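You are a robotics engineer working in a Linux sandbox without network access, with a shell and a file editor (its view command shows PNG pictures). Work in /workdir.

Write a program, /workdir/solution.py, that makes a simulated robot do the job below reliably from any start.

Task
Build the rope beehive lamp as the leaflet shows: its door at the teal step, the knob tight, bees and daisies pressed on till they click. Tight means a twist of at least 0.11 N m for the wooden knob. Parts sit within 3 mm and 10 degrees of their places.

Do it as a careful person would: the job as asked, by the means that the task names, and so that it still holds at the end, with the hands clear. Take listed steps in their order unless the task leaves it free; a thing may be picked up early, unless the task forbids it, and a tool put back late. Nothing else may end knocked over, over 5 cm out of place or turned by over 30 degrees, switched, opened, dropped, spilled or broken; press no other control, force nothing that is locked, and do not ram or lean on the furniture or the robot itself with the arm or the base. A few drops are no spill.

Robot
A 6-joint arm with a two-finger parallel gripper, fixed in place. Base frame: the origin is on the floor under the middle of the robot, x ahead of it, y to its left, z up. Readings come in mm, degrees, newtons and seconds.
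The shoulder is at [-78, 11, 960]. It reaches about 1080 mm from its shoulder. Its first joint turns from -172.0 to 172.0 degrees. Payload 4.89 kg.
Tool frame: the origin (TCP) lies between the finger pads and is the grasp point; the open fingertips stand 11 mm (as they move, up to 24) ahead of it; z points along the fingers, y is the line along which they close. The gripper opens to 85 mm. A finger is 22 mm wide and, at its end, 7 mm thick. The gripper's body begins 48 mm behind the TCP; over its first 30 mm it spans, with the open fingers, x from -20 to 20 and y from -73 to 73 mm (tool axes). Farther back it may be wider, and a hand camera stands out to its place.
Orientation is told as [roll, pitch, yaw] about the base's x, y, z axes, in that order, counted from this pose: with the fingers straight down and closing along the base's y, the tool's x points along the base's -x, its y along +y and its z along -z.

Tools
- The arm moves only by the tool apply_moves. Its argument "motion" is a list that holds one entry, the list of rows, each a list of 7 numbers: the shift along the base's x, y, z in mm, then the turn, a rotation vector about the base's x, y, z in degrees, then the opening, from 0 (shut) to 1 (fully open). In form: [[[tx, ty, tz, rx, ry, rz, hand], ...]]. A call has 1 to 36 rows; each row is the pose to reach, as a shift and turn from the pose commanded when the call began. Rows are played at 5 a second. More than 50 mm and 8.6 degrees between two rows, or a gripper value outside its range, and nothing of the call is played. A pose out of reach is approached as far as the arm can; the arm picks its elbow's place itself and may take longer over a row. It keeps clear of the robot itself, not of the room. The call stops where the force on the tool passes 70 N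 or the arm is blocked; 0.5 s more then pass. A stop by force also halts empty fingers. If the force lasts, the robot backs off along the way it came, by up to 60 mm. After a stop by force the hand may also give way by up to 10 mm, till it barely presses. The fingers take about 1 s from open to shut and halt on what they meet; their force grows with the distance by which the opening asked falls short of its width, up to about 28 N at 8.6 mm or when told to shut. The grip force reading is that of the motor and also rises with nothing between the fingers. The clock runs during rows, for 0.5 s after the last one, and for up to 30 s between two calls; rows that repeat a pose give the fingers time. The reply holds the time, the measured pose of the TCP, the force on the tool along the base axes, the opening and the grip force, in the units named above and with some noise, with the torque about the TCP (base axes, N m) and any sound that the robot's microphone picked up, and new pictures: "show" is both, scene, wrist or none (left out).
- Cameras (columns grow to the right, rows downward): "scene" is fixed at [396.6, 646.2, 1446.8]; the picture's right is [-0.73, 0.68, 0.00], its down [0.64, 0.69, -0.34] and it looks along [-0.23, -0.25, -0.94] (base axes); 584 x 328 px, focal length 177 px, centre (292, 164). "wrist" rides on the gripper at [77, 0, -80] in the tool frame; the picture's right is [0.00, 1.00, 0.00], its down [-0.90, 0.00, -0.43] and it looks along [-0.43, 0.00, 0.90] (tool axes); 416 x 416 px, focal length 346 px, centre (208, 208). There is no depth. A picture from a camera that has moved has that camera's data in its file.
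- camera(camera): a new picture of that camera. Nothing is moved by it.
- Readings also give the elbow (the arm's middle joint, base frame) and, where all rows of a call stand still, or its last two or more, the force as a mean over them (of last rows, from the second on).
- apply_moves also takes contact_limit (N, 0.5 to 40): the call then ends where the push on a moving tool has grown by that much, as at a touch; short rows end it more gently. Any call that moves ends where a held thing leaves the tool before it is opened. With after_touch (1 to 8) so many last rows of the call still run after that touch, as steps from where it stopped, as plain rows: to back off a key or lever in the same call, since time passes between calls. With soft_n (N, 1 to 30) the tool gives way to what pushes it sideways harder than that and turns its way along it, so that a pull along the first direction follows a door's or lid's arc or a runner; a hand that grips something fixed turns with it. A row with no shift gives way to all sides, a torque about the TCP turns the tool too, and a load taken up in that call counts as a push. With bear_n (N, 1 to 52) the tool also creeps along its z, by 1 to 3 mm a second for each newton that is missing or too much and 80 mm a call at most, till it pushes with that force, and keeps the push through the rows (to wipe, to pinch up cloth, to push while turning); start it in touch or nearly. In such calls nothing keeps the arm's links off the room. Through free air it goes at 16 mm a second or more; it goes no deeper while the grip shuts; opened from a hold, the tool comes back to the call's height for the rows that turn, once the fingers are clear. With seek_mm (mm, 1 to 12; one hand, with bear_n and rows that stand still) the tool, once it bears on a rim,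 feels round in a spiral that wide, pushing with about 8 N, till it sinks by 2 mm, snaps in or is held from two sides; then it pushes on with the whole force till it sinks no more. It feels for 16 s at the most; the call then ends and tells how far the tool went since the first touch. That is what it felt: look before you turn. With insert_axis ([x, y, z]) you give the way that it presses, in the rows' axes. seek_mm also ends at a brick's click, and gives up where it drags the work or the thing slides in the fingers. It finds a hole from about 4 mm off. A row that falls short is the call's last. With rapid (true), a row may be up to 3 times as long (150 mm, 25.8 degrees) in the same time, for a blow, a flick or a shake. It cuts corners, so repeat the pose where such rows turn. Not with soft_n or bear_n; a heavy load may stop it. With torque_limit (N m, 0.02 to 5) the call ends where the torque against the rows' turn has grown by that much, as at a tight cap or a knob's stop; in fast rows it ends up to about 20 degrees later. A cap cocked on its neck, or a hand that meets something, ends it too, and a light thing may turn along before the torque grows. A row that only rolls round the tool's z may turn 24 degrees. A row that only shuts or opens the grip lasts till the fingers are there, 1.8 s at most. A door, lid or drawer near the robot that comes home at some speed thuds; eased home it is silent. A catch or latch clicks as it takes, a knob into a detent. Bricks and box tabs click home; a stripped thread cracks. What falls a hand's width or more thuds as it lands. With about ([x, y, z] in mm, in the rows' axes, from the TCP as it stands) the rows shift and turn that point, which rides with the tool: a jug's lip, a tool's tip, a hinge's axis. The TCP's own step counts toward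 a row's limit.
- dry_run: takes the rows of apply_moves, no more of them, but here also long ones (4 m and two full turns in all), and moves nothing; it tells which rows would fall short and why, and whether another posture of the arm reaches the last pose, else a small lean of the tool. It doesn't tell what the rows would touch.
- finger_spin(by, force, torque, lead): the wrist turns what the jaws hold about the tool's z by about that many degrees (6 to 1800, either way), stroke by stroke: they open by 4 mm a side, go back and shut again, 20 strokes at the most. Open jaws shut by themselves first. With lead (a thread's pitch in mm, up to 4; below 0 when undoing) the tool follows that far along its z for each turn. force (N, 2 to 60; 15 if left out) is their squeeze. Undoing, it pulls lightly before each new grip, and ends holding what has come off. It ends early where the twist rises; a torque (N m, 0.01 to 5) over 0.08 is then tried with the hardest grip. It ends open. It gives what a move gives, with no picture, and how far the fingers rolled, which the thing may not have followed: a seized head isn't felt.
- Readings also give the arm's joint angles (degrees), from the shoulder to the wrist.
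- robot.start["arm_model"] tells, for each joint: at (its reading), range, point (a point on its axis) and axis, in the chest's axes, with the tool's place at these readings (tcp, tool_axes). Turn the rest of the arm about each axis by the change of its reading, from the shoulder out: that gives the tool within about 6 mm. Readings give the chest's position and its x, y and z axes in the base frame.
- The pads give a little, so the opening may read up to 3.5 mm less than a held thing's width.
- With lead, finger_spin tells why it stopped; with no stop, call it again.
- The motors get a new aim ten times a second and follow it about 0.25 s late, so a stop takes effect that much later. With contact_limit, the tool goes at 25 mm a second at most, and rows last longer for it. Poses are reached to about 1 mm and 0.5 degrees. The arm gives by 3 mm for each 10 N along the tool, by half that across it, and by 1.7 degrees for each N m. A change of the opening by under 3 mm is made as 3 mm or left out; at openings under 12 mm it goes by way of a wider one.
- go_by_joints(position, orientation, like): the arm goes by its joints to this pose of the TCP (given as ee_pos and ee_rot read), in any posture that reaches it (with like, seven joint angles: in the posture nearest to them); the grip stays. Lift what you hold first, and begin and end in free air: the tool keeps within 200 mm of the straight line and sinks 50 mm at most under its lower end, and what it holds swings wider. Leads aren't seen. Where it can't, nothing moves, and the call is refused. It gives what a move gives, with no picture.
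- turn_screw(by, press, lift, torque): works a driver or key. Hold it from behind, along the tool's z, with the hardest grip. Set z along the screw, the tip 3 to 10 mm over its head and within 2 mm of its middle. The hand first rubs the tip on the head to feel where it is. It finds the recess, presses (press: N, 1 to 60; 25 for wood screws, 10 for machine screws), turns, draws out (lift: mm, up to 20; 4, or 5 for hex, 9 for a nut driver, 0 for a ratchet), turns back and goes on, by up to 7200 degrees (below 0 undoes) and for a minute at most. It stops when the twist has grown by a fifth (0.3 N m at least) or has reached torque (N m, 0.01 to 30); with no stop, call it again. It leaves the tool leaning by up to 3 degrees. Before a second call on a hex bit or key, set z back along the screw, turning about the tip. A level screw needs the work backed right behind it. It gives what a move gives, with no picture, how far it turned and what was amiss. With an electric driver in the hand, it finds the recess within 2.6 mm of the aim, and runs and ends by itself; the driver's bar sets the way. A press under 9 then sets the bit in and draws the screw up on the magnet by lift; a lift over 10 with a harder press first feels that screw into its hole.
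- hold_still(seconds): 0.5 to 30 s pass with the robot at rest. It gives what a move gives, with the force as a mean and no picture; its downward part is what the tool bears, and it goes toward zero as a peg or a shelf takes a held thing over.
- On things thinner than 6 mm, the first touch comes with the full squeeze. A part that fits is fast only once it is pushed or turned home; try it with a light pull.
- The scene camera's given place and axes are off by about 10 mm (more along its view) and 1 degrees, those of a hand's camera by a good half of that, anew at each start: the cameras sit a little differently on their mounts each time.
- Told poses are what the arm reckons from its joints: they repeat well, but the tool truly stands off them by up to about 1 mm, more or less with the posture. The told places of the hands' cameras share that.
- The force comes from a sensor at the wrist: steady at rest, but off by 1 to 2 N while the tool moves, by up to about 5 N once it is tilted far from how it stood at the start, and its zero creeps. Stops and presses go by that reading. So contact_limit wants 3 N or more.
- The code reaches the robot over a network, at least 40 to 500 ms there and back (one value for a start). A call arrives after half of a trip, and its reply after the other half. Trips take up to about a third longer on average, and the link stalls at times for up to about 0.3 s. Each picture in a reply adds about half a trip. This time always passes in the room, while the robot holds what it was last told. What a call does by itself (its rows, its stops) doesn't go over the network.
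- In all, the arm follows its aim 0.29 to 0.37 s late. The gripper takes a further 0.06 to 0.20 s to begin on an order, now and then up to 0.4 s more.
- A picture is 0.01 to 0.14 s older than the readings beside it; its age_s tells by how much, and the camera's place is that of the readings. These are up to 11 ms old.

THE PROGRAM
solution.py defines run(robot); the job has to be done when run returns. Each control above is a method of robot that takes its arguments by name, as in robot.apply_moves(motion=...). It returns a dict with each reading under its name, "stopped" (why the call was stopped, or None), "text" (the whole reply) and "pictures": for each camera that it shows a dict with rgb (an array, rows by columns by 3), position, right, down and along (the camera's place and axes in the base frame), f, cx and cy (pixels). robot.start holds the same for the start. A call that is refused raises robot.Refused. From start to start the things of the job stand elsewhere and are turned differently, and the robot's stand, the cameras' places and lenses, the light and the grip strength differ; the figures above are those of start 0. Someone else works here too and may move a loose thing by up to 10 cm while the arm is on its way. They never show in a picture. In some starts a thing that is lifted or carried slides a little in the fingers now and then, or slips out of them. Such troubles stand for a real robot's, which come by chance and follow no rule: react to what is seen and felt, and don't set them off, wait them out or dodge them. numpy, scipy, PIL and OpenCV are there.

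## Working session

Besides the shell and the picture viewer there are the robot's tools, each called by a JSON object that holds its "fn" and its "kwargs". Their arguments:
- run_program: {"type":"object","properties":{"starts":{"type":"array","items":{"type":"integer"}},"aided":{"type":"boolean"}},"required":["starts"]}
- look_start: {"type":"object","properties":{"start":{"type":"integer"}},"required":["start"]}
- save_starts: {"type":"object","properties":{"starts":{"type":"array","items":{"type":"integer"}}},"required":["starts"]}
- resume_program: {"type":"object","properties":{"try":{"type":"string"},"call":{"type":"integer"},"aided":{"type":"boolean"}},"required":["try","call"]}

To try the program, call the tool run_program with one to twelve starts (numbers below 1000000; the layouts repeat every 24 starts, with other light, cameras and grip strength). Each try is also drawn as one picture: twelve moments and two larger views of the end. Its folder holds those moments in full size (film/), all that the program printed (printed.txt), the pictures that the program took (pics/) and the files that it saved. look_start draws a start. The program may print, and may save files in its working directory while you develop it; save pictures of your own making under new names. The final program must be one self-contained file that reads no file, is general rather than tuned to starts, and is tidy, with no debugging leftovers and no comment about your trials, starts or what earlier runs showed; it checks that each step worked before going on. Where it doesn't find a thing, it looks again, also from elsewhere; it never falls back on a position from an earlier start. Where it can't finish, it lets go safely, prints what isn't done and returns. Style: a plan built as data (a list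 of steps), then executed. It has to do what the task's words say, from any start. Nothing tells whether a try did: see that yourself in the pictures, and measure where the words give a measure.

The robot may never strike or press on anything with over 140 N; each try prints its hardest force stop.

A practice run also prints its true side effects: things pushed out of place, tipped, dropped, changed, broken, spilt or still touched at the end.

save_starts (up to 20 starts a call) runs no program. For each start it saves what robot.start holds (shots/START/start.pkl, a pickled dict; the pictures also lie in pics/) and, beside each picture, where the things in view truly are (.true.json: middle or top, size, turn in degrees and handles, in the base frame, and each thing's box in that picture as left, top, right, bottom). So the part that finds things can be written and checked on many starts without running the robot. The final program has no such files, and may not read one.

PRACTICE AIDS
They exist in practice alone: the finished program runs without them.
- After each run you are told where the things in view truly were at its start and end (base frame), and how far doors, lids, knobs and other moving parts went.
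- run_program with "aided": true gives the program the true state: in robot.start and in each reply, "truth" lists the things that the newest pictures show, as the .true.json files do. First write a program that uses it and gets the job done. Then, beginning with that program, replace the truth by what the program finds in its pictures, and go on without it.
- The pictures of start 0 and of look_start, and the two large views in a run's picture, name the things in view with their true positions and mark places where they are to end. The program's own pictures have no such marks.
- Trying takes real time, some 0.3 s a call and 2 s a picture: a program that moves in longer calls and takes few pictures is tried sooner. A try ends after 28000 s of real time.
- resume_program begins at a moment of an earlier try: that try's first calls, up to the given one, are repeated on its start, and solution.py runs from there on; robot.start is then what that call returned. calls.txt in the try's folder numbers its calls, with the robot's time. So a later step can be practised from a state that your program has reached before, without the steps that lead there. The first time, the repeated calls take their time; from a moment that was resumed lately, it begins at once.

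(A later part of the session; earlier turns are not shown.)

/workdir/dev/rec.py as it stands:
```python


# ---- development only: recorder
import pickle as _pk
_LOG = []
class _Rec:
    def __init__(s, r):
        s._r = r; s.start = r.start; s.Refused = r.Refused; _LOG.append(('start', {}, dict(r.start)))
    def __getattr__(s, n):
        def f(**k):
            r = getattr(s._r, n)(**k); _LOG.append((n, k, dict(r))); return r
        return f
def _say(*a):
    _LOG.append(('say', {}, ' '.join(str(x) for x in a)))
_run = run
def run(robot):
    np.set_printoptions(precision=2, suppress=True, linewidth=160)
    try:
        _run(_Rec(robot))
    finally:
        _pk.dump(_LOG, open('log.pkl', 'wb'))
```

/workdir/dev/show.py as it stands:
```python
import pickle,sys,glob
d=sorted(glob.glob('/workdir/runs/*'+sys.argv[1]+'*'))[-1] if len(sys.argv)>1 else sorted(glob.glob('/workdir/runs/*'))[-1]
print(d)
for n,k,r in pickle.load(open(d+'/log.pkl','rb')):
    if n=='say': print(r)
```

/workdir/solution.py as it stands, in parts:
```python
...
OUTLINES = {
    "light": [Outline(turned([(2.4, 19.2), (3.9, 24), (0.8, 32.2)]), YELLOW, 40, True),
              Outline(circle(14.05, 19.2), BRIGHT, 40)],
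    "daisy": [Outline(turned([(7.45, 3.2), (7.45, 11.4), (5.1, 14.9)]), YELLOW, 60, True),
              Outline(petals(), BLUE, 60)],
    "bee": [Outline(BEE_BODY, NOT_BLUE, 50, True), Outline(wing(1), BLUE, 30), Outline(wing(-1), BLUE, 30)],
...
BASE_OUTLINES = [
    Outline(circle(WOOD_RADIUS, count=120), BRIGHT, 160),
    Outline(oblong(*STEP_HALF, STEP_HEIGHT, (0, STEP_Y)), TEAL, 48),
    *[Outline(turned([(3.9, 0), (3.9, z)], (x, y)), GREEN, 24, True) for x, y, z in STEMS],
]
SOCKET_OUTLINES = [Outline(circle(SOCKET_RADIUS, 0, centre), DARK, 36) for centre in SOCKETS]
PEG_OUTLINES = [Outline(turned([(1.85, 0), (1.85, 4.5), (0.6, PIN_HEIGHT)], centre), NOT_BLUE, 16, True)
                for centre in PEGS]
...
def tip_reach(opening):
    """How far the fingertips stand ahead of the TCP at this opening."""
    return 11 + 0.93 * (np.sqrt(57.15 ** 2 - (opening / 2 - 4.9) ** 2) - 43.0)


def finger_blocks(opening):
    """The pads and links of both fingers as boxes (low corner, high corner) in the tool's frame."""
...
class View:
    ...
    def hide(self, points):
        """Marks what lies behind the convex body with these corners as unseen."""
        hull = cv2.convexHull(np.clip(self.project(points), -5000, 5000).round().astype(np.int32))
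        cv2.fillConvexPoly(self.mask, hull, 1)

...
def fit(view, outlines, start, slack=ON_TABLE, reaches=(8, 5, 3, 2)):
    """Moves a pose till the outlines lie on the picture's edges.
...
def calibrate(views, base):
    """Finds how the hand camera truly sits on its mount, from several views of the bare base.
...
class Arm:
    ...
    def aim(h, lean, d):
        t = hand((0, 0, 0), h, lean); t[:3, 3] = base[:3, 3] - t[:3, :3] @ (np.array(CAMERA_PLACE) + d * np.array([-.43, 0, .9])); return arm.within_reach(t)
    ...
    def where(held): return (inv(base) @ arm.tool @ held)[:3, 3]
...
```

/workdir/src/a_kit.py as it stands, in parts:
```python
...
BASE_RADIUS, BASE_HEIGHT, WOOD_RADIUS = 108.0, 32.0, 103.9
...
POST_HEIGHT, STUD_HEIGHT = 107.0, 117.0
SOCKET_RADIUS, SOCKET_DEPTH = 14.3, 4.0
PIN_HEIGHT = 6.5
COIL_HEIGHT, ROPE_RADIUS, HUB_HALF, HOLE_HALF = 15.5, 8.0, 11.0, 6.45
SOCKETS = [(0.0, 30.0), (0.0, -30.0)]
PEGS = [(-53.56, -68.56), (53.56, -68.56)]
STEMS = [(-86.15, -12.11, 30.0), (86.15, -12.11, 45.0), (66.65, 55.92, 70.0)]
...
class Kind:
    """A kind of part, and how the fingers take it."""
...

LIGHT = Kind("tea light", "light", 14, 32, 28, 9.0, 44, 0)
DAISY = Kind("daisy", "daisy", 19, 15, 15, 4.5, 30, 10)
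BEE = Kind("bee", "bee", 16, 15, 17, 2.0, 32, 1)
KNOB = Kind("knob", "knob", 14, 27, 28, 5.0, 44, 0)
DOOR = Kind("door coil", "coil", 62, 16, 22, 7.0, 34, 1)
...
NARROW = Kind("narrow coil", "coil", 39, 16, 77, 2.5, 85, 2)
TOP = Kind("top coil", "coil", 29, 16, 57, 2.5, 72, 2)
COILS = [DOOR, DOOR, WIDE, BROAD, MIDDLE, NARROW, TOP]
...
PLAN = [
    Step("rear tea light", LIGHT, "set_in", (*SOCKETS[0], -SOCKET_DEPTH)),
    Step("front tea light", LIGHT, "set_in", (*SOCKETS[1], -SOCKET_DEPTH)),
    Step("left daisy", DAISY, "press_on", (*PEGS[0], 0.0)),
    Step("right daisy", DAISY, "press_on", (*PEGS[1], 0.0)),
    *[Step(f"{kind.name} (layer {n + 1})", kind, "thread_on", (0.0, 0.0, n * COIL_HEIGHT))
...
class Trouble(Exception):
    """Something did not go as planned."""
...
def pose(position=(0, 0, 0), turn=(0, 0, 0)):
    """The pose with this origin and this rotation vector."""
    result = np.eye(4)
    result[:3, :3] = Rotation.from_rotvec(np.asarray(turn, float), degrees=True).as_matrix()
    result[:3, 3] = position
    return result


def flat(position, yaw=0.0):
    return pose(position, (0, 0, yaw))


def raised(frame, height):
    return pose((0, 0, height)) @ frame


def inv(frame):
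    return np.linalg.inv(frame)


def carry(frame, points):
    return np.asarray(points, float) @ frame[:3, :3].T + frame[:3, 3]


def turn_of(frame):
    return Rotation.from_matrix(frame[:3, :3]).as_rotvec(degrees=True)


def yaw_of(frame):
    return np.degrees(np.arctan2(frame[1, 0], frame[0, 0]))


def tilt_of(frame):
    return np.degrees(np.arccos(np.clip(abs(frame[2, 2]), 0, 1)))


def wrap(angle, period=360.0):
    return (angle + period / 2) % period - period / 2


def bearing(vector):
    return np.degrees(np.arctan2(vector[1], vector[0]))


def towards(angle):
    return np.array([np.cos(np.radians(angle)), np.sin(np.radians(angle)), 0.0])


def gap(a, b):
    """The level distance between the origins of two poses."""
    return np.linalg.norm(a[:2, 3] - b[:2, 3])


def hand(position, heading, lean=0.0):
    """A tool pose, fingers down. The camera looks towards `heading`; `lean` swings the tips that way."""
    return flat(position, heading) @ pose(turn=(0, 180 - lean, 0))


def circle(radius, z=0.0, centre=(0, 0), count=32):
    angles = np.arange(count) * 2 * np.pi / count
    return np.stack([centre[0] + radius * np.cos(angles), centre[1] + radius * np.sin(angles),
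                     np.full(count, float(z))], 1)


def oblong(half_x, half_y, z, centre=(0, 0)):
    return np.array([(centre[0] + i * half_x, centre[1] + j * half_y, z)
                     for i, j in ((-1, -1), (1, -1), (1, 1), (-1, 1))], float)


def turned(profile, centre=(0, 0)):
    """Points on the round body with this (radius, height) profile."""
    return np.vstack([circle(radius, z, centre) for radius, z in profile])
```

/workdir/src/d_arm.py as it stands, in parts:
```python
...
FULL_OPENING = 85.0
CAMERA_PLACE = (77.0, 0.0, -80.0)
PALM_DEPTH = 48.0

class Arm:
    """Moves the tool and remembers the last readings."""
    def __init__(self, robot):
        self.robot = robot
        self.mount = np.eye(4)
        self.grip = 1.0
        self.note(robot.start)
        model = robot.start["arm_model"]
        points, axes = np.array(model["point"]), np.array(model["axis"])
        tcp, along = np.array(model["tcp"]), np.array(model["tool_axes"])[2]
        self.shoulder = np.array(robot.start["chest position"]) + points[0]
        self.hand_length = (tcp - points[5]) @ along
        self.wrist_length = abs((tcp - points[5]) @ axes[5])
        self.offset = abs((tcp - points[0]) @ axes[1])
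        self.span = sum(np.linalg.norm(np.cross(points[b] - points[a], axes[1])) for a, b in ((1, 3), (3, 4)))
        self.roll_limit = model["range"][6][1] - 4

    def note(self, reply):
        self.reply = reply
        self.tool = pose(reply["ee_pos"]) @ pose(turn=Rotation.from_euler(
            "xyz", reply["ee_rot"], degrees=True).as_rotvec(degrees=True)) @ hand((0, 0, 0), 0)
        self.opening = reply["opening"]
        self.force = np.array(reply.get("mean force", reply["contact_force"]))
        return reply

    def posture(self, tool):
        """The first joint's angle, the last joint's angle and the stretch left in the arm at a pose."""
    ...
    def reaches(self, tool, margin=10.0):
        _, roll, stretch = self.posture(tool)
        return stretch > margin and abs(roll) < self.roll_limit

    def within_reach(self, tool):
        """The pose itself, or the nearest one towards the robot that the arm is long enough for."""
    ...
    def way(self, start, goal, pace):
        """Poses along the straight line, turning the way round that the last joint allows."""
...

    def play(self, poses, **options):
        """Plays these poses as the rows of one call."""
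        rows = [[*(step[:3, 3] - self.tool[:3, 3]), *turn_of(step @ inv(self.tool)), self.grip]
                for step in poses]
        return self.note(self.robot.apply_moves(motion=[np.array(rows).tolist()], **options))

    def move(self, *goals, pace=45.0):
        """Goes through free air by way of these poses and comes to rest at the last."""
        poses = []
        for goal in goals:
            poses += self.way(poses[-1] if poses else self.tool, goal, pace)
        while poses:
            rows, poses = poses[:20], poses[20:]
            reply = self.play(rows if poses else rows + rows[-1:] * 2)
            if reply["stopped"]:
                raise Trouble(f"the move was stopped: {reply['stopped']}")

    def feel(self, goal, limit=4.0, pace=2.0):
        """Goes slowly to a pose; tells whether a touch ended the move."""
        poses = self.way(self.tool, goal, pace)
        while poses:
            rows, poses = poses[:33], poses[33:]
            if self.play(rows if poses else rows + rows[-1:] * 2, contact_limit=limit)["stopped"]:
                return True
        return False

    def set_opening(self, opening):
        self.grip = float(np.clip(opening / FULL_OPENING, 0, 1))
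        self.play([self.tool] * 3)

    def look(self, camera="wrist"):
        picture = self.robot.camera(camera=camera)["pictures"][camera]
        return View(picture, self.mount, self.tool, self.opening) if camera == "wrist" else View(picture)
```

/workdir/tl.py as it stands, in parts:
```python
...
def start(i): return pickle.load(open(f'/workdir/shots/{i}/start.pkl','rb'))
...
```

View /workdir/m.png

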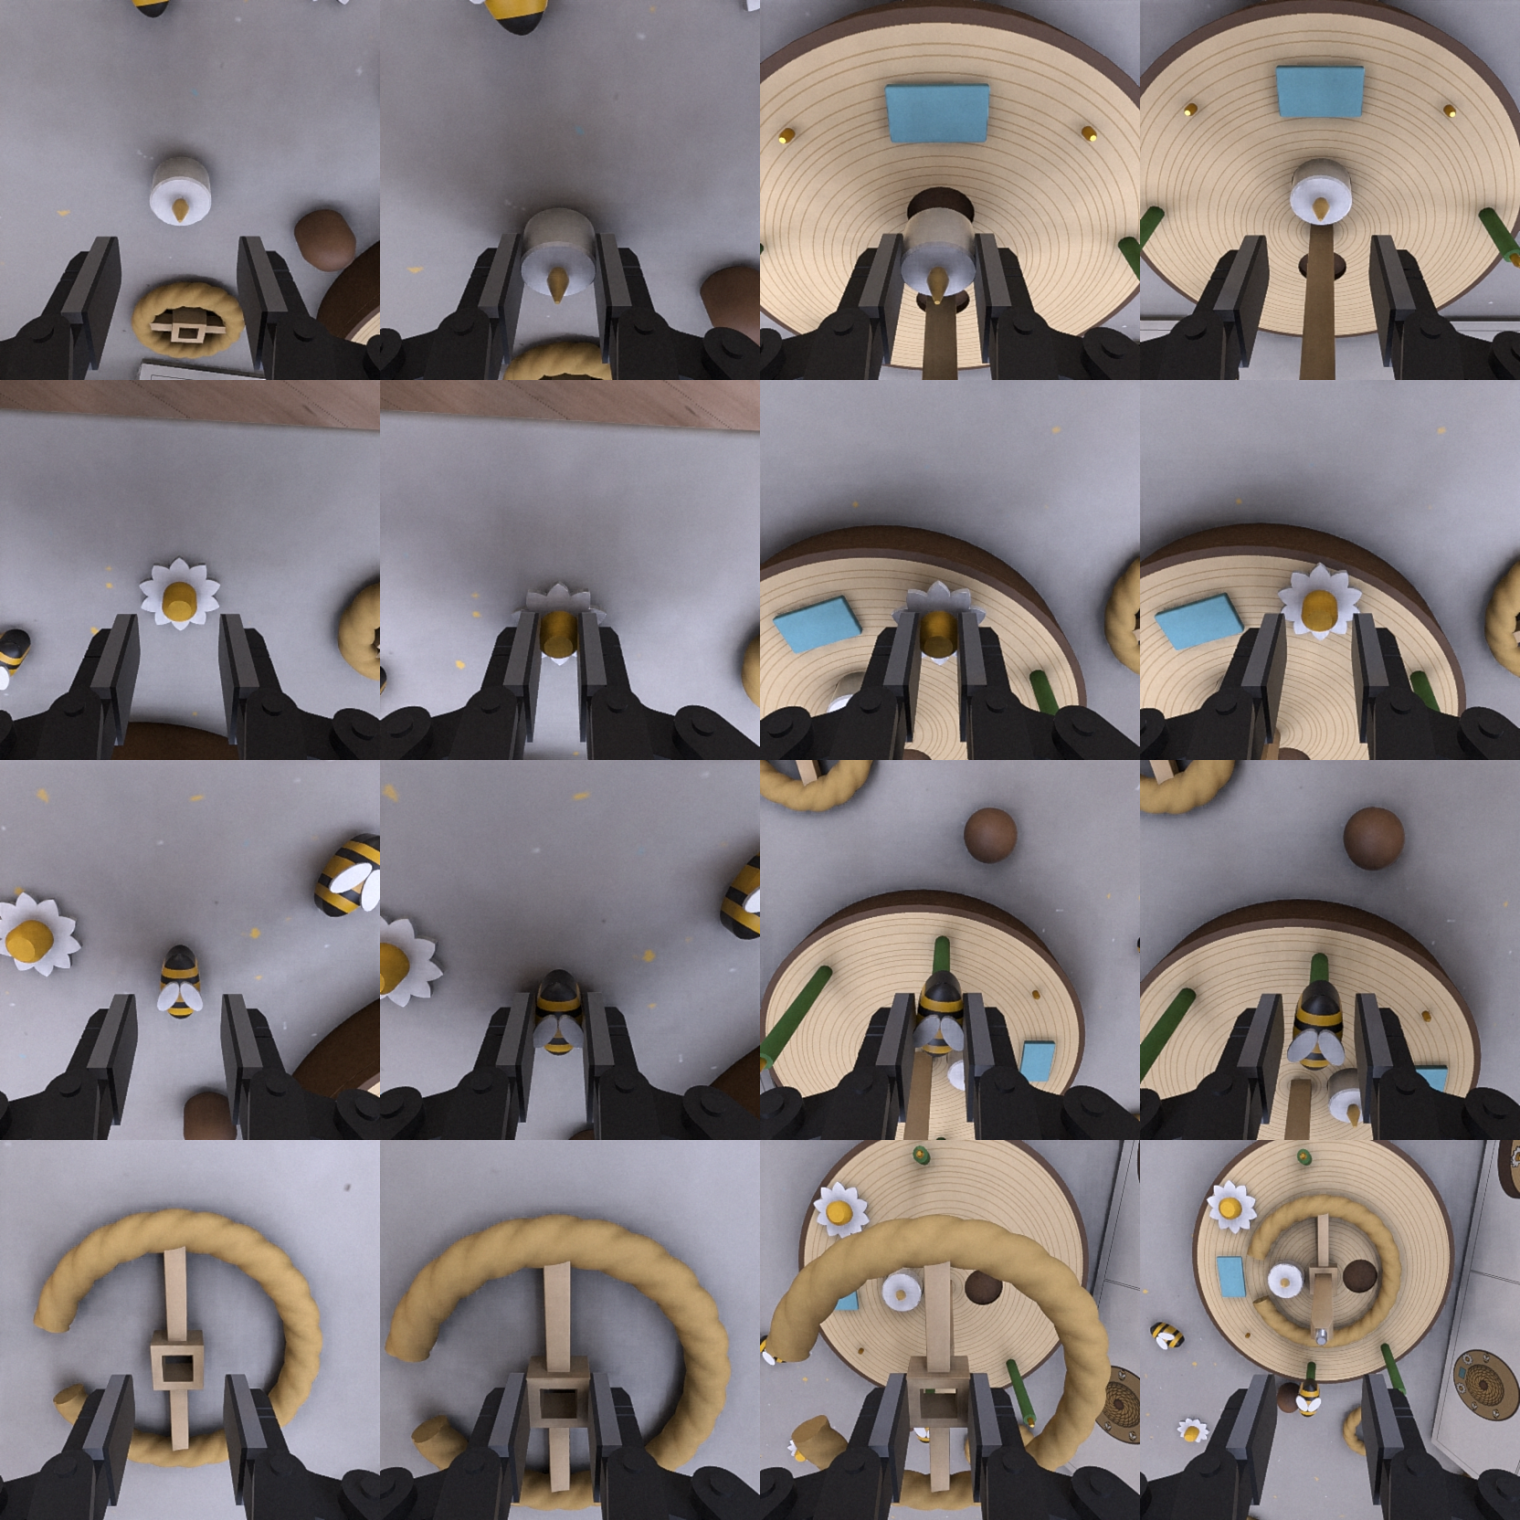

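```bash
cd /workdir; python3 - <<'EOF'
s=open('src/a_kit.py').read()
s=s.replace("SOCKET_RADIUS, SOCKET_DEPTH = 14.3, 4.0","SOCKET_RADIUS, SOCKET_DEPTH = 14.3, 5.0")
s=s.replace('LIGHT = Kind("tea light", "light", 14, 32, 28, 9.0, 44, 0)','LIGHT = Kind("tea light", "light", 14, 32, 28, 9.5, 44, 0)')
open('src/a_kit.py','w').write(s)
s=open('src/d_arm.py').read()
s=s.replace('''        self.note(robot.start)
''','''        self.sounds = ""
        self.note(robot.start)
        self.aim = self.tool
''')
s=s.replace('''        return reply

    def posture''','''        self.sounds += "".join(line for line in reply["text"].splitlines() if line.startswith("heard"))
        return reply

    def posture''')
a=s.index('    def play('); b=s.index('    def look(')
s=s[:a]+'''    def play(self, poses, **options):
        """Plays these poses as the rows of one call, and keeps track of the commanded pose."""
        rows = [[*(step[:3, 3] - self.aim[:3, 3]), *turn_of(step @ inv(self.aim)), self.grip]
                for step in poses]
        stopped = self.note(self.robot.apply_moves(motion=[np.array(rows).tolist()], **options))["stopped"]
        self.aim = self.tool if stopped or "bear_n" in options else poses[-1]
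        return stopped

    def move(self, *goals, pace=45.0):
        """Goes through free air by way of these poses and comes to rest at the last."""
        poses = []
        for goal in goals:
            poses += self.way(poses[-1] if poses else self.aim, goal, pace)
        while poses:
            count = 30
            while count > 1 and max(np.linalg.norm(turn_of(step @ inv(self.aim))) for step in poses[:count]) > 165:
                count -= 1
            rows, poses = poses[:count], poses[count:]
            stopped = self.play(rows if poses else rows + rows[-1:] * 2)
            if stopped:
                raise Trouble(f"a move was stopped: {stopped}")
        # The joints have some play, so a reading corrects the reckoned command only in part.
        miss = inv(self.aim) @ self.tool
        self.aim = self.aim @ pose(0.3 * miss[:3, 3], 0.3 * turn_of(miss))

    def feel(self, goal, limit=4.0, pace=2.0):
        """Goes slowly to a pose; tells whether a touch ended the move."""
        poses = self.way(self.aim, goal, pace)
        while poses:
            rows, poses = poses[:33], poses[33:]
            if self.play(rows if poses else rows + rows[-1:] * 2, contact_limit=limit):
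                return True
        return False

    def set_opening(self, opening):
        self.grip = float(np.clip(opening / FULL_OPENING, 0, 1))
        self.play([self.aim] * 3)

    def spin(self, **options):
        """Turns what the fingers hold; they end open."""
        reply = self.note(self.robot.finger_spin(**options))
        self.aim, self.grip = self.tool, self.opening / FULL_OPENING
        return reply

'''+s[b:]
s+='''def hand_points(opening):
    """Points on the undersides of the fingers, the gripper's body and the camera, in the tool's frame."""
    span = 60 + 13 * opening / FULL_OPENING
    blocks = [*finger_blocks(opening),
              ((-20, -span, -78), (20, span, -PALM_DEPTH)),
              ((-40, -45, -150), (40, 45, -88)),
              ((55, -28, -120), (105, 28, -68))]
    return np.array([(x, y, high[2]) for low, high in blocks
                     for x in np.linspace(low[0], high[0], int((high[0] - low[0]) / 8) + 2)
                     for y in np.linspace(low[1], high[1], int((high[1] - low[1]) / 8) + 2)])


def clearance(points, pillars):
    """The least distance from these points to upright cylinders, given as (x, y, radius, top)."""
    beside = np.linalg.norm(points[:, None, :2] - pillars[:, :2], axis=2) - pillars[:, 2]
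    return np.maximum(beside, points[:, 2:] - pillars[:, 3]).min()


def lift_needed(points, pillars, margin):
    """How far these points must rise to pass over the cylinders."""
    beside = np.linalg.norm(points[:, None, :2] - pillars[:, :2], axis=2) - pillars[:, 2]
    return np.where(beside < margin, pillars[:, 3] + margin - points[:, 2:], 0).max()


'''
open('src/d_arm.py','w').write(s)
EOF
cat > src/e_job.py <<'EOF'
# ---------------------------------------------------------------- the job

TRAVEL_HEIGHT = 215.0       # of the TCP over the table, clear of the finished lamp
SURVEY_HEIGHT = 300.0
ATTEMPTS = 5


@dataclass(eq=False)
class Part:
    kind: Kind
    frame: np.ndarray


def grasp_of(kind, heading, lean):
    """The tool's pose in the frame of the part that it grips."""
    return hand((0, 0, kind.tips + 5), heading, lean) @ pose((0, 0, 5 - tip_reach(kind.width)))


def body_of(kind):
    """Points on a cylinder round the part."""
    return turned([(kind.radius, 0), (kind.radius, kind.height)])


class Workshop:
    """What is known of the table, and the skills that the plan's steps call on."""

    def __init__(self, robot):
        self.arm = Arm(robot)
        self.base = None
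        self.table = None
        self.loose = []
        self.done = []
        self.held = None        # the gripped part, with its frame in the tool's frame

    # -- knowing the table

    def ahead(self):
        """The direction from the robot to the base."""
        return bearing(self.base[:3, 3] - self.arm.shoulder)

    def seat(self, step):
        return self.base @ pose(step.seat)

    def pillars(self, without=None, post=True):
        """The things on the table as upright cylinders."""
        lamp = [(0, 0, BASE_RADIUS, 0), *[(x, y, 4, z + PIN_HEIGHT) for x, y, z in STEMS]]
        lamp += [(0, 0, 8.5, STUD_HEIGHT)] if post else []
        lamp += [(*step.seat[:2], step.kind.radius, step.seat[2] + step.kind.height) for step in self.done]
        rows = []
        for x, y, radius, top in lamp:
            at = carry(self.base, (x, y, top))
            rows.append((*at[:2], radius, at[2]))
        rows += [(*part.frame[:2, 3], part.kind.radius, part.frame[2, 3] + part.kind.height)
                 for part in self.loose if part is not without]
        return np.array(rows)

    def overhead(self, tool, height=TRAVEL_HEIGHT):
        return self.arm.within_reach(raised(tool, self.table + height - tool[2, 3]))

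    def travel(self, tool, height=TRAVEL_HEIGHT):
        """Takes the empty hand up and across to above this pose."""
        here = self.arm.aim
        rise = [self.overhead(here)] if here[2, 3] < self.table + TRAVEL_HEIGHT - 5 else []
        self.arm.move(*rise, self.overhead(tool, height))

    def viewpoint(self, target, heading, lean, distance):
        """The tool pose that puts a point in the middle of the hand camera's picture."""
        tool = hand(target, heading, lean) @ pose(-np.array(CAMERA_PLACE) - distance * np.array(CAMERA_AXIS))
        return self.arm.within_reach(tool)

    def measure_base(self, base):
        """Looks at the base from several sides to calibrate the hand camera and fix the table's height."""
        ahead = bearing(base[:3, 3] - self.arm.shoulder)
        views = []
        for turn, lean in ((-100, 0), (-55, 22), (0, 0), (25, 22), (80, 0)):
            self.arm.move(self.viewpoint(base[:3, 3], ahead + turn, lean, 330 + lean))
            views.append(self.arm.look())
        mount, base, miss = calibrate(views, base)
        _say('calib', mount[:3, 3], turn_of(mount), base[:3, 3], yaw_of(base), miss)
        if miss > 0.8:
            raise Trouble("the views of the base do not agree")
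        self.arm.mount, self.base, self.table = mount, base, base[2, 3] - BASE_HEIGHT

    def track_base(self, view, reaches=(8, 5, 3, 2)):
        """Brings the base's pose up to date from a picture."""
        seats = [step.seat[:2] for step in self.done]
        outlines = BASE_OUTLINES + [outline for outline, centre in zip(SOCKET_OUTLINES + PEG_OUTLINES, SOCKETS + PEGS)
                                    if centre not in seats]
        for step in self.done:
            view.hide(carry(self.seat(step), body_of(step.kind)))
        base, share = fit(view, outlines, self.base, reaches=reaches)
        _say('  base', (inv(self.base) @ base)[:3, 3], '%.2f' % yaw_of(inv(self.base) @ base), '%.2f' % share)
        if share < 0.6:
            raise Trouble("the base is not where it was")
        self.base = flat(base[:3, 3], yaw_of(base))

    def survey(self):
        """Looks over the table and lists the loose parts."""
        distance = np.hypot(*(self.base[:3, 3] - self.arm.shoulder)[:2])
        found = []
        for back, sides in ((230, (-480, -240, 0, 240, 480)), (40, (420, 210, -210, -420))):
            for side in sides:
                heading = self.ahead() + np.degrees(side / distance)
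                self.travel(hand(self.arm.shoulder + (distance - back) * towards(heading), heading), SURVEY_HEIGHT)
                found += self.find_parts(self.arm.look())
        self.loose = []
        for part in found:
            if all(gap(part.frame, other.frame) > 15 for other in self.loose):
                self.loose.append(part)

    # -- taking a part

    def headings(self, step, part):
        """The ways to grip a part: (lean, heading in its frame, headings allowed in the base's frame)."""
        kind = step.kind
        any_way = np.arange(0, 360, 15.0)
        if kind is LIGHT:
            inward = bearing(-np.array(step.seat))
            return [(10, heading, inward + np.arange(-30, 31, 10)) for heading in any_way]
        if kind is KNOB:
            return [(0, heading, any_way) for heading in any_way]
        options = any_way if kind in (DAISY, NARROW, TOP) else (0.0, 180.0)
        return [(lean, heading, heading + np.arange(kind.symmetry) * 360 / kind.symmetry)
                for heading in options for lean in (0, 8, -8)]

    def cost(self, tool, points, pillars):
        """How awkward a pose is: out of reach, close to things, or with the camera towards the leaflet."""
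        if not (self.arm.reaches(tool) and self.arm.reaches(raised(tool, 45))):
            return np.inf
        room = clearance(carry(tool, points), pillars)
        leaflet = self.base[:3, 3] + 220 * towards(self.ahead())
        distance = np.linalg.norm((carry(tool, CAMERA_PLACE) - leaflet)[:2])
        return max(0, 8 - room) ** 2 + 0.02 * max(0, 500 - distance) + 0.01 * abs(self.arm.posture(tool)[1])

    def choose_grasp(self, step, part):
        """The cheapest way to grip a part and fit it: (cost, grasp, heading in the base's frame)."""
        kind = step.kind
        round_table, round_lamp = self.pillars(part), self.pillars(post=step.seat[:2] != (0, 0))
        open_hand, shut_hand = hand_points(kind.gape), hand_points(kind.width + 8)
        seat = raised(self.seat(step), self.free_slide(step))
        best, fitting = (np.inf, None, None), {}
        for lean, heading, choices in self.headings(step, part):
            grasp = grasp_of(kind, heading, lean)
            taking = self.cost(part.frame @ grasp, open_hand, round_table) + abs(lean)
            for choice in choices if taking < best[0] else ():
                key = (lean, round(choice) % 360)
                if key not in fitting:
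                    outward = bearing(step.seat) - choice if any(step.seat[:2]) else 180
                    fitting[key] = (self.cost(seat @ grasp_of(kind, choice, lean), shut_hand, round_lamp)
                                    + 0.1 * abs(wrap(outward - 180)))
                if taking + fitting[key] < best[0]:
                    best = (taking + fitting[key], grasp, choice)
        return best

    def free_slide(self, step):
        """How far over its seat a coil must be let go, because the post would meet the gripper's palm."""
        if step.kind.family != "coil":
            return 0.0
        return max(0.0, STUD_HEIGHT + 3 - PALM_DEPTH - grasp_of(step.kind, 0, 0)[2, 3] - step.seat[2])

    def refit(self, part, view, reaches=(8, 5, 3, 2)):
        """Brings a loose part's pose up to date from a picture; tells whether it was seen."""
        frame, share = fit(view, OUTLINES[part.kind.family], part.frame, reaches=reaches)
        _say('  refit', (inv(part.frame) @ frame)[:3, 3], '%.2f' % yaw_of(inv(part.frame) @ frame), '%.2f' % share)
        if share > 0.55:
            part.frame = flat(frame[:3, 3], yaw_of(frame if part.kind.symmetry else part.frame))
        return share > 0.55

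    def spot(self, kind):
        """Goes over a loose part of this kind and finds it afresh."""
        for _ in range(3):
            for part in [part for part in self.loose if part.kind is kind]:
                self.travel(hand(part.frame[:3, 3], bearing(part.frame[:3, 3] - self.arm.shoulder))
                            @ pose((30, 0, 0)))
                seen = [other for other in self.find_parts(self.arm.look()) if other.kind is kind]
                self.loose.remove(part)
                if seen:
                    nearest = min(seen, key=lambda other: gap(other.frame, part.frame))
                    self.loose = [other for other in self.loose if gap(other.frame, nearest.frame) > 15]
                    self.loose.insert(0, nearest)
                    return nearest
            self.survey()
        raise Trouble(f"no {kind.name} is to be seen")

    def draw_nearer(self, part):
        """Takes a coil that lies too far away by its rope and slides it towards the robot."""
        kind, arm = part.kind, self.arm
        inward = bearing(arm.shoulder - part.frame[:3, 3])
        pillars = self.pillars(part)
        rim = circle(kind.radius, self.table)
        shifts = [length * towards(inward + turn) for length in (70, 100, 130) for turn in range(-60, 61, 15)]

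        def merit(shift):
            room = min(clearance(rim + np.r_[(part.frame[:3, 3] + share * shift)[:2], 0], pillars)
                       for share in (0.25, 0.5, 0.75, 1))
            stretch = arm.posture(hand(part.frame[:3, 3] + shift + (0, 0, 75), 0))[2]
            return 3 * min(room, 12) + min(stretch, 30) - 0.05 * np.linalg.norm(shift)

        shift = max(shifts, key=merit)
        sides = [side for side in inward + np.arange(-45, 46, 5)
                 if abs(wrap(side - yaw_of(part.frame), 180)) > 40
                 and (kind is not DOOR or abs(wrap(side - yaw_of(part.frame) + 90)) > 38)]
        side = min(sides, key=lambda angle: abs(angle - inward))
        spot = part.frame[:3, 3] + (kind.radius - ROPE_RADIUS) * towards(side) + (0, 0, ROPE_RADIUS)
        grips = [pose(spot, -lean * towards(side - 90)) @ hand((0, 0, 0), side + turn) @ pose((0, 0, -19.5))
                 for lean in range(0, 25, 4) for turn in (90, -90)]
        grips = [grip for grip in grips if arm.reaches(grip) and arm.reaches(grip @ pose((0, 0, -30)))]
        if not grips:
            raise Trouble(f"the {kind.name} is out of reach")
        grip = grips[0]
        _say('draw', shift, tilt_of(grip))
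        self.travel(grip)
        arm.set_opening(30)
        arm.move(grip @ pose((0, 0, -30)))
        if arm.feel(grip, 5, 3):
            raise Trouble("the fingers met something beside the rope")
        arm.set_opening(0)
        arm.feel(pose(shift) @ grip, 8, 5)
        arm.set_opening(30)
        arm.move(arm.aim @ pose((0, 0, -30)))
        part.frame = pose(shift) @ part.frame

    def take(self, step):
        """Finds a part for this step and grips it; gives the heading to fit it at."""
        kind, arm = step.kind, self.arm
        self.loose.sort(key=lambda part: self.choose_grasp(step, part)[0] if part.kind is kind else 0)
        part = self.spot(kind)
        cost, grasp, heading = self.choose_grasp(step, part)
        if grasp is None and kind.family == "coil":
            self.draw_nearer(part)
            part = self.spot(kind)
            cost, grasp, heading = self.choose_grasp(step, part)
        if grasp is None:
            raise Trouble(f"the {kind.name} is out of reach")
        _say('take', step.name, part.frame[:3, 3], '%.0f' % yaw_of(part.frame), 'cost %.1f' % cost, 'lean %.0f' % tilt_of(grasp), heading)
        self.travel(part.frame @ grasp)
        arm.set_opening(kind.gape)
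        arm.move(raised(part.frame @ grasp, kind.height + 10))
        if not self.refit(part, arm.look()):
            raise Trouble(f"the {kind.name} is not where it was")
        if arm.feel(part.frame @ grasp, 5, 4):
            raise Trouble(f"the fingers met something beside the {kind.name}")
        arm.set_opening(0)
        _say('  grip', arm.opening, arm.reply['finger_force'])
        if abs(arm.opening - kind.width) > 4 or not self.refit(part, arm.look(), (5, 3, 2)):
            raise Trouble(f"the fingers missed the {kind.name}")
        self.loose.remove(part)
        spare = heading - yaw_of(grasp @ inv(hand((0, 0, 0), 0)))
        self.held = Part(kind, inv(arm.tool) @ part.frame @ flat((0, 0, 0), -spare))

    # -- bringing it to its seat

    def over_seat(self, step, height, offset=(0, 0)):
        """The tool pose that puts the held part this high over its seat."""
        return pose((*offset, height)) @ self.seat(step) @ inv(self.held.frame)

    def height_over_seat(self, step):
        return (inv(self.seat(step)) @ self.arm.tool @ self.held.frame)[2, 3]

    def entry(self, step):
        """How far over its seat a part first meets the socket, pin or post."""
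        if step.seat[:2] == (0, 0):
            return STUD_HEIGHT - step.seat[2]
        return SOCKET_DEPTH if step.kind is LIGHT else PIN_HEIGHT

    def carry_to(self, goal):
        """Carries the held part to a pose, no higher than the things on the way call for."""
        arm = self.arm
        points = np.vstack([hand_points(arm.opening), carry(self.held.frame, body_of(self.held.kind))])
        pillars = self.pillars()
        route = [raised(arm.aim, 25)] + arm.way(raised(arm.aim, 25), goal, 20)
        levels = np.array([tool[2, 3] + lift_needed(carry(tool, points), pillars, 12) for tool in route])
        levels = np.maximum(levels, np.maximum(np.r_[levels[1:], 0], np.r_[0, levels[:-1]]))
        levels = np.minimum(np.maximum.accumulate(levels), np.maximum.accumulate(levels[::-1])[::-1])
        arm.move(*[arm.within_reach(raised(tool, level - tool[2, 3])) for tool, level in zip(route, levels)], goal)

    def sight(self, step):
        """Measures the held part and the base in one picture."""
        arm, kind = self.arm, step.kind
        view = arm.look()
        before = arm.tool @ self.held.frame
        frame, share = fit(view, OUTLINES[kind.family], before)
        f6, s6 = fit(view, OUTLINES[kind.family], before, (8, 8, 8, 8, 8, 8))
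        _say('  held', (inv(before) @ frame)[:3, 3], '%.2f' % yaw_of(inv(before) @ frame), '%.2f' % share, '| free', (inv(before) @ f6)[:3, 3], turn_of(inv(before) @ f6), '%.2f' % s6, arm.opening)
        if share < 0.4:
            raise Trouble(f"the {kind.name} has shifted in the fingers")
        frame = flat(frame[:3, 3], yaw_of(frame if kind.symmetry else before))
        self.held.frame = inv(arm.tool) @ frame
        if kind.family == "coil":
            for angle in range(0, 360, 15):
                view.hide(carry(frame @ flat((0, 0, 0), angle),
                                turned([(ROPE_RADIUS + 2, 2), (ROPE_RADIUS + 2, 14)], (kind.radius - ROPE_RADIUS, 0))))
            view.hide(carry(frame, np.vstack([oblong(kind.radius, 6, z) for z in (0, COIL_HEIGHT)])))
            view.hide(carry(frame, np.vstack([oblong(12, 12, z) for z in (0, COIL_HEIGHT)])))
        else:
            view.hide(carry(frame, body_of(kind)))
        self.track_base(view)

    def lower(self, step, depth):
        """Lowers the held part till it is `depth` over its seat at the most, feeling for the way in."""
        arm, entry = self.arm, self.entry(step)
        along, across = (self.arm.aim[:2, axis] for axis in (0, 1))
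        for x, y in ((0, 0), (1, 0), (-1, 0), (0, 1), (0, -1), (2, 0), (-2, 0)):
            offset = 0.8 * (x * along + y * across) + np.array(_OFF)
            arm.move(self.over_seat(step, entry + 3, offset))
            floor = self.free_slide(step)
            if entry - floor > 25 and not arm.feel(self.over_seat(step, floor + 5, offset), 5, 3):
                pass
            touched = arm.feel(self.over_seat(step, floor or -2.5, offset), 4, 1)
            _say('  lower', x, y, touched, (inv(self.seat(step)) @ arm.tool @ self.held.frame)[:3, 3], arm.force, arm.sounds)
            if self.height_over_seat(step) < floor + depth:
                return
            arm.move(raised(arm.aim, entry + 3 - self.height_over_seat(step)), pace=10)
        raise Trouble(f"the {step.kind.name} does not go onto its seat")

    def let_go(self):
        self.arm.set_opening(min(FULL_OPENING, self.arm.opening + 9))
        self.held = None

    # -- the ways of fitting

    def set_in(self, step):
        self.lower(step, 2.0)
        self.let_go()

    def thread_on(self, step):
        self.lower(step, 2.5)
        self.let_go()

    def press_on(self, step):
        arm = self.arm
        arm.sounds = ""
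        self.lower(step, 3.5)
        for _ in range(6):
            if "snap" in arm.sounds or self.height_over_seat(step) < -3:
                break
            arm.play([raised(arm.aim, -1.5)] * 2)
            _say('  press', '%.2f' % self.height_over_seat(step), arm.force, arm.sounds)
        self.let_go()
        if "snap" not in arm.sounds:
            raise Trouble(f"the {step.kind.name} did not click")

    def screw_on(self, step):
        arm = self.arm
        self.lower(step, 7.5)
        for _ in range(6):
            reply = arm.spin(by=540, lead=1.5, torque=0.14, force=20)
            _say('  spin', '%.2f' % self.height_over_seat(step), reply['stopped'], reply['text'].split(']]')[-1], arm.force, reply['wrist_torque'], arm.opening)
            arm.look()
            if 'twist' in str(reply['stopped']) + reply['text']:
                break
        self.held = None

    def inspect(self, step):
        """Draws the hand away and checks in a picture that the part sits in its place."""
        arm, kind = self.arm, step.kind
        arm.move(arm.within_reach(raised(arm.aim, max(kind.height + 12, self.entry(step) - self.free_slide(step) + 12))))
        view = arm.look()
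        frame, share = fit(view, OUTLINES[kind.family], self.seat(step), (0.5, 0.5, 10, 1, 1, 10))
        miss = inv(self.seat(step)) @ frame
        _say('  inspect', miss[:3, 3], turn_of(miss), '%.2f' % share, arm.sounds)
        self.done.append(step)
        self.track_base(view)

    def perform(self, step):
        self.take(step)
        self.carry_to(self.over_seat(step, self.entry(step) + 12))
        self.sight(step)
        getattr(self, step.action)(step)
        self.inspect(step)

    def recover(self):
        self.arm.move(raised(self.arm.aim, 30))
        self.let_go()


EOF
sed -i 's/^PALM_DEPTH = 48.0/CAMERA_AXIS = (-0.43, 0.0, 0.90)\nPALM_DEPTH = 48.0/' src/d_arm.py
cat > dev/e4.py <<'EOF'
_OFF = (0, 0)
KINDS = {'battery tea light': LIGHT, 'wooden daisy': DAISY, 'resin bee': BEE, 'wooden knob': KNOB, **{k.name.replace(' ', ' rope '): k for k in COILS}}
def _truth():
    for n, k, r in _LOG[::-1]:
        if n in ('camera', 'start'): return r['truth']
def _find(self, view):
    out = []
    for t in _truth():
        if t['name'] in KINDS and t['foot_top_z'][0] < 745 and t['tilt'] < 10:
            out.append(Part(KINDS[t['name']], flat((*t['centre'][:2], self.table), t['yaw'])))
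    return out
Workshop.find_parts = _find
def run(robot):
    shop = Workshop(robot)
    b = [t for t in robot.start['truth'] if 'base' in t['name']][0]
    shop.measure_base(flat((*b['centre'][:2], 772), b['yaw']))
    _say('survey'); shop.survey()
    for step in PLAN:
        for attempt in range(3):
            try:
                shop.perform(step); break
            except Trouble as e:
                _say('TROUBLE', step.name, e); print('TROUBLE', step.name, e)
                if shop.held is not None and shop.arm.opening > 5:
                    shop.arm.look(); return
                shop.held = None; shop.arm.set_opening(max(40, shop.arm.opening)); shop.arm.move(raised(shop.arm.aim, 40)); shop.arm.look()
        else: return
    shop.travel(shop.viewpoint(shop.base[:3, 3], shop.ahead(), 0, 330), 260); shop.arm.look()
EOF
cat src/*.py dev/e4.py dev/rec.py > solution.py
```

```text
(no output)
```

{"fn": "run_program", "kwargs": {"starts": [0], "aided": true}}

```text
start 0: the program ran to its end; ended at 864 s after 377 calls; force stops 0; side effects: none; picture: runs/009_start0/film.png
truly, at the start (base frame, mm): wood slice base middle [433.0, 716.0, 815.0], turned -45.0 degrees; battery tea light middle [557.0, 525.0, 756.0], turned 34.0 degrees; battery tea light middle [54.0, 735.0, 756.0], turned 13.0 degrees; door rope coil middle [128.0, 819.0, 748.0], turned -36.0 degrees; door rope coil middle [626.0, 339.0, 748.0], turned -67.0 degrees; wide rope coil middle [218.0, 960.0, 748.0], turned -25.0 degrees; broad rope coil middle [797.0, 633.0, 748.0], turned 10.0 degrees; middle rope coil middle [305.0, 839.0, 748.0], turned -41.0 degrees; narrow rope coil middle [610.0, 624.0, 748.0], turned -35.0 degrees; top rope coil middle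 [220.0, 672.0, 748.0], turned 16.0 degrees; wooden knob middle [507.0, 590.0, 753.0], turned -125.0 degrees; resin bee middle [445.0, 531.0, 747.0], turned -146.0 degrees; resin bee middle [371.0, 558.0, 747.0], turned -173.0 degrees; resin bee middle [522.0, 443.0, 747.0], turned -111.0 degrees; wooden daisy middle [283.0, 590.0, 747.0], turned 12.0 degrees; wooden daisy middle [462.0, 470.0, 747.0], turned -179.0 degrees
truly, at the end (base frame, mm): wood slice base middle [434.0, 715.0, 815.0], turned -53.0 degrees; door rope coil middle [435.0, 716.0, 795.0], turned -53.0 degrees; wide rope coil middle [434.0, 715.0, 811.0], turned 126.0 degrees; broad rope coil middle [434.0, 715.0, 826.0], turned 126.0 degrees; middle rope coil middle [434.0, 715.0, 842.0], turned 126.0 degrees; narrow rope coil middle [433.0, 715.0, 857.0], turned -57.0 degrees; top rope coil middle [433.0, 716.0, 873.0], turned -53.0 degrees; wooden knob middle [434.0, 715.0, 895.0], turned 99.0 degrees; resin bee middle [445.0, 531.0, 747.0], turned -146.0 degrees; resin bee middle [371.0, 558.0, 747.0], turned -173.0 degrees; resin bee middle [522.0, 443.0, 747.0], turned -111.0 degrees; wooden daisy middle [411.0, 631.0, 780.0], turned 20.0 degrees; wooden daisy middle [347.0, 717.0, 780.0], turned 161.0 degrees
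TROUBLE wide coil (layer 3) a move was stopped: stopped in row 5: the held thing left the tool; the commanded pose is now the measured one
TROUBLE knob the fingers missed the knob
TROUBLE knob the base is not where it was
TROUBLE knob no knob is to be seen
```

```bash
cd /workdir; python3 dev/show.py | cut -c1-330
```

```text
/workdir/runs/009_start0
calib [3.98 2.4  6.37] [0.42 0.29 0.28] [434.61 716.32 772.72] -45.397306166434255 0.2687630290423448
survey
take rear tea light [ 54.   735.   740.72] 13 cost 42.1 lean 10 -110.0
  refit [1.01 0.36 0.  ] -0.50 0.99
  grip 27.6 27.7
  refit [0.04 0.49 0.  ] 0.40 0.76
  held [1.18 0.7  0.  ] 5.75 0.59 | free [-1.47 -0.52  0.45] [-2.57  6.02  0.96] 0.65 27.6
  base [ 0.11 -0.82 -0.  ] -0.03 0.80
  lower 0 0 True [-0.12  0.5   0.  ] [0.6 0.1 0.5] 
  inspect [-0.13  0.37 -0.42] [-0.69  0.2  -1.11] 0.96 
  base [0.05 0.16 0.  ] 0.10 0.77
take front tea light [557.   525.   740.72] 34 cost 35.4 lean 10 90.0
  refit [ 0.68 -0.34  0.  ] 0.83 0.96
  grip 27.6 28.4
  refit [0.48 0.78 0.  ] -0.10 0.80
  held [0.2  0.37 0.  ] -9.41 0.69 | free [ 0.44  1.02 -0.37] [ 0.91 -0.43  1.64] 0.74 27.6
  base [-0.39  0.61  0.  ] -0.03 0.77
  lower 0 0 True [-0.14  0.44 -0.  ] [-0.69 -1.17  5.27] 
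  inspect [-0.36 -0.15  0.41] [ 0.65 -0.08 -1.17] 0.97 
  base [-0.32  0.09  0.  ] 0.08 0.76
take left daisy [462.   470.   740.72] -179 cost 14.5 lean 0 411.0
  refit [-1.39 -0.48  0.  ] -0.08 0.82
  grip 14.4 27.5
  refit [ 0.31 -0.09  0.  ] -0.06 0.74
  held [0.29 0.56 0.  ] 1.19 0.71 | free [-0.54  0.29  1.66] [4.76 0.74 0.27] 0.71 14.4
  base [1.   0.07 0.  ] -0.78 0.96
  lower 0 0 True [ 0.07 -0.05  4.1 ] [ 0.2 -0.2  0.4] 
  lower 1 0 True [ 0.14 -0.12  4.4 ] [ 0.3 -0.7  0.3] 
  lower -1 0 True [0.56 0.03 3.8 ] [ 0.7 -0.8  0.3] 
  lower 0 1 True [-0.94  1.06  6.  ] [0.4 0.2 0.1] 
  lower 0 -1 True [ 0.64 -0.33  1.2 ] [0.2 0.1 0.5] 
  press 1.10 [0.4 0.  2.6] 
  press 0.90 [ 0.1 -1.1  6.8] 
  press 0.90 [-0.5 -1.9  8.8] 
  press -0.00 [ 0.1 -1.2 10.7] heard: snap
  inspect [ 0.38 -0.85  0.86] [ 0.19  0.3  -0.94] 0.88 heard: snap
  base [-0.06  0.15  0.  ] 0.01 0.87
take right daisy [283.   590.   740.72] 12 cost 14.0 lean 0 132.0
  refit [0.76 0.5  0.  ] -0.28 0.86
  grip 14.8 27.6
  refit [-0.12  0.03  0.  ] 0.18 0.74
  held [-0.12 -0.23  0.  ] -0.14 0.67 | free [ 0.65 -0.48  1.2 ] [ 3.73 -2.09  0.69] 0.67 14.8
  base [-0.9  -0.11  0.  ] 1.35 0.98
  lower 0 0 True [-0.42 -0.42  1.4 ] [-0.1  0.6  0.9] 
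  press 1.30 [-0.1  0.3  2.6] 
  press 0.30 [-1.4 -0.4  5.1] heard: snap
  inspect [-0.29 -0.67  0.63] [ 0.21 -0.18 -0.2 ] 0.90 heard: snap
  base [0.15 0.09 0.  ] -0.62 0.95
take door coil (layer 1) [626.   339.   740.72] -67 cost 6.7 lean 0 180.0
  refit [-0.18 -2.08  0.  ] -0.02 0.84
  grip 22.0 27.9
  refit [0.17 0.52 0.  ] -0.04 0.85
  held [0.25 0.21 0.  ] -0.61 0.55 | free [-3.38  0.97 -3.08] [ 3.35  4.4  -1.87] 0.61 22.0
  base [ 0.49 -0.54  0.  ] 0.07 0.95
  lower 0 0 False [-0.29  0.38 41.2 ] [-0.26 -0.09  0.24] heard: snap
  inspect [ 0.05 -0.16 -0.22] [0.2  0.09 0.01] 0.64 heard: snap
  base [-0.08 -0.17  0.  ] -0.04 0.94
take door coil (layer 2) [128.   819.   740.72] -36 cost 8.4 lean 0 0.0
  refit [ 0.82 -0.55  0.  ] -0.00 0.89
  grip 22.0 27.7
  refit [0.02 1.62 0.  ] -0.26 0.81
  held [-0.48  0.02  0.  ] 0.22 0.66 | free [-1.57  0.5   1.5 ] [1.74 0.09 0.88] 0.69 22.0
  base [-0.12  0.72  0.  ] 0.04 0.94
  lower 0 0 False [-0.16  0.32 25.49] [ 0.34  0.11 -0.04] heard: snap
  inspect [0.07 0.05 1.55] [0.01 0.1  1.98] 0.73 heard: snap
  base [0.24 0.03 0.  ] 0.00 0.93
draw [-63.41 -77.33   0.  ] 4.000000000000042
take wide coil (layer 3) [154.   881.   740.72] -24 cost 7.7 lean 0 180.0
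  refit [1.15 0.73 0.  ] -0.53 0.89
  grip 22.0 27.8
  refit [0.52 0.57 0.  ] -0.39 0.82
TROUBLE wide coil (layer 3) a move was stopped: stopped in row 5: the held thing left the tool; the commanded pose is now the measured one
take wide coil (layer 3) [175.   871.   740.72] -13 cost 7.9 lean 0 180.0
  refit [1.39 0.33 0.  ] -0.29 0.88
  grip 22.0 28.2
  refit [0.24 0.69 0.  ] -0.54 0.81
  held [0.73 1.02 0.  ] 0.01 0.59 | free [-2.66  1.28 -2.95] [ 1.63  4.05 -1.18] 0.62 22.0
  base [-0.03 -0.44  0.  ] -0.07 0.94
  lower 0 0 False [-0.46 -0.5  10.99] [-0.15 -0.06  0.16] heard: snap
  inspect [0.21 0.1  0.04] [-0.08  0.19  0.4 ] 0.65 heard: snap
  base [ 0.2  -0.14  0.  ] 0.05 0.92
draw [-75.86 -65.16   0.  ] 3.99999999999995
take broad coil (layer 4) [720.   567.   740.72] 10 cost 17.3 lean 0 180.0
  refit [1.57 0.17 0.  ] -0.66 0.97
  grip 22.0 28.1
  refit [ 0.35 -0.26  0.  ] -0.22 0.72
  held [0.94 0.1  0.  ] -0.47 0.56 | free [2.41 0.22 1.89] [ 0.28  0.14 -0.48] 0.65 22.0
  base [-0.01 -0.16  0.  ] 0.01 0.93
  lower 0 0 True [-0.25  0.11 -0.21] [-0.46 -0.4   3.83] heard: snap
  inspect [0.38 0.52 0.64] [-0.43  0.41  0.49] 0.69 heard: snap
  base [0.21 0.23 0.  ] -0.06 0.91
take middle coil (layer 5) [305.   839.   740.72] -41 cost 19.8 lean 0 180.0
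  refit [0.81 0.98 0.  ] -0.31 0.98
  grip 22.0 27.8
  refit [0.4  0.73 0.  ] 0.14 0.85
  held [0.8  0.75 0.  ] 0.40 0.52 | free [-3.31  1.12 -3.4 ] [ 1.61  5.43 -1.79] 0.63 22.0
  base [-0.09 -0.28  0.  ] 0.08 0.92
  lower 0 0 True [-0.59  0.34 -0.01] [-0.3  0.7  0.5] heard: snap
  inspect [0.49 0.4  1.16] [-0.29  0.67 -0.6 ] 0.67 heard: snap
  base [0.1  0.29 0.  ] -0.05 0.92
take narrow coil (layer 6) [610.   624.   740.72] -35 cost 16.4 lean 0 105.0
  refit [0.31 1.43 0.  ] -0.14 0.97
  grip 75.2 27.8
  refit [ 0.09 -0.13  0.  ] -0.02 0.94
  held [-0.02  0.51  0.  ] 0.31 0.78 | free [ 0.1  -0.22  0.72] [-0.25 -0.06  0.28] 0.77 75.2
  base [-0.17  0.05  0.  ] 0.01 0.90
  lower 0 0 True [0.04 0.11 2.29] [0.  0.2 0. ] heard: snap
  inspect [ 0.31 -0.32  0.38] [ 0.5   0.41 -0.12] 0.72 heard: snap
  base [ 0.15 -0.1   0.  ] 0.05 0.90
take top coil (layer 7) [220.   672.   740.72] 16 cost 22.8 lean 0 60.0
  refit [0.73 0.2  0.  ] -0.07 1.00
  grip 58.0 27.4
  refit [ 0.21 -0.09  0.  ] -0.04 0.98
  held [-0.08  1.04  0.  ] 5.03 0.94 | free [-0.57  0.25  1.16] [ 0.25 -0.16  5.08] 0.94 57.6
  base [-0.18  0.26  0.  ] -0.03 0.93
  lower 0 0 True [ 0.23  0.55 -1.01] [-0.08 -0.07  2.68] heard: snap
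  inspect [-0.11 -0.2   0.21] [ 0.36 -0.25  0.53] 0.93 heard: snap
  base [ 0.17 -0.12  0.  ] 0.03 0.92
take knob [507.   590.   740.72] -125 cost 14.4 lean 0 105.0
  refit [-0.74 -0.67 -0.  ] -17.67 0.88
  grip 28.0 27.8
  refit [-0.31 -0.08 -0.  ] 30.27 0.52
TROUBLE knob the fingers missed the knob
take knob [507.   590.   740.72] -125 cost 14.4 lean 0 105.0
  refit [-0.9  -0.37 -0.  ] -18.10 0.94
  grip 28.0 27.6
  refit [-0.41 -0.43 -0.  ] 9.97 0.67
  held [-0.12  2.15  0.  ] -0.82 0.73 | free [ 0.04  2.13 -0.52] [-2.4  -1.23  1.6 ] 0.75 28.0
  base [-0.06 -0.04  0.  ] -0.00 0.91
  lower 0 0 True [-0.11 -0.18  6.98] [0.1 0.1 0.9] heard: snap
  spin 3.91 None 
fingers rolled: 540.0
strokes: 5 [-0.26  0.12  0.28] [0.03, 0.0, -0.01] 42.0
  spin 2.72 None 
fingers rolled: 540.0
strokes: 5 [-0.33  0.02 -0.02] [0.01, -0.06, 0.0] 41.6
  spin 0.95 None 
fingers rolled: 540.0
strokes: 5 [ 0.05 -0.03 -0.18] [0.02, 0.03, 0.0] 41.6
  spin -0.23 None 
fingers rolled: 540.0
strokes: 5 [-0.08  0.2  -0.37] [-0.02, 0.02, -0.01] 41.2
  spin 0.26 the twist at the wrist rose to the torque asked for 
fingers rolled: 104.0
strokes: 3
stopped: the twist at the wrist rose to the torque asked for [-0.3  -0.08 -0.35] [0.04, -0.02, -0.01] 41.2
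  inspect [ 0.54 -0.22  1.7 ] [ 0.39 -0.16 -5.19] 0.62 heard: snap
  base [ 0.42 -0.37  0.  ] -4.47 0.59
TROUBLE knob the base is not where it was
TROUBLE knob no knob is to be seen
```

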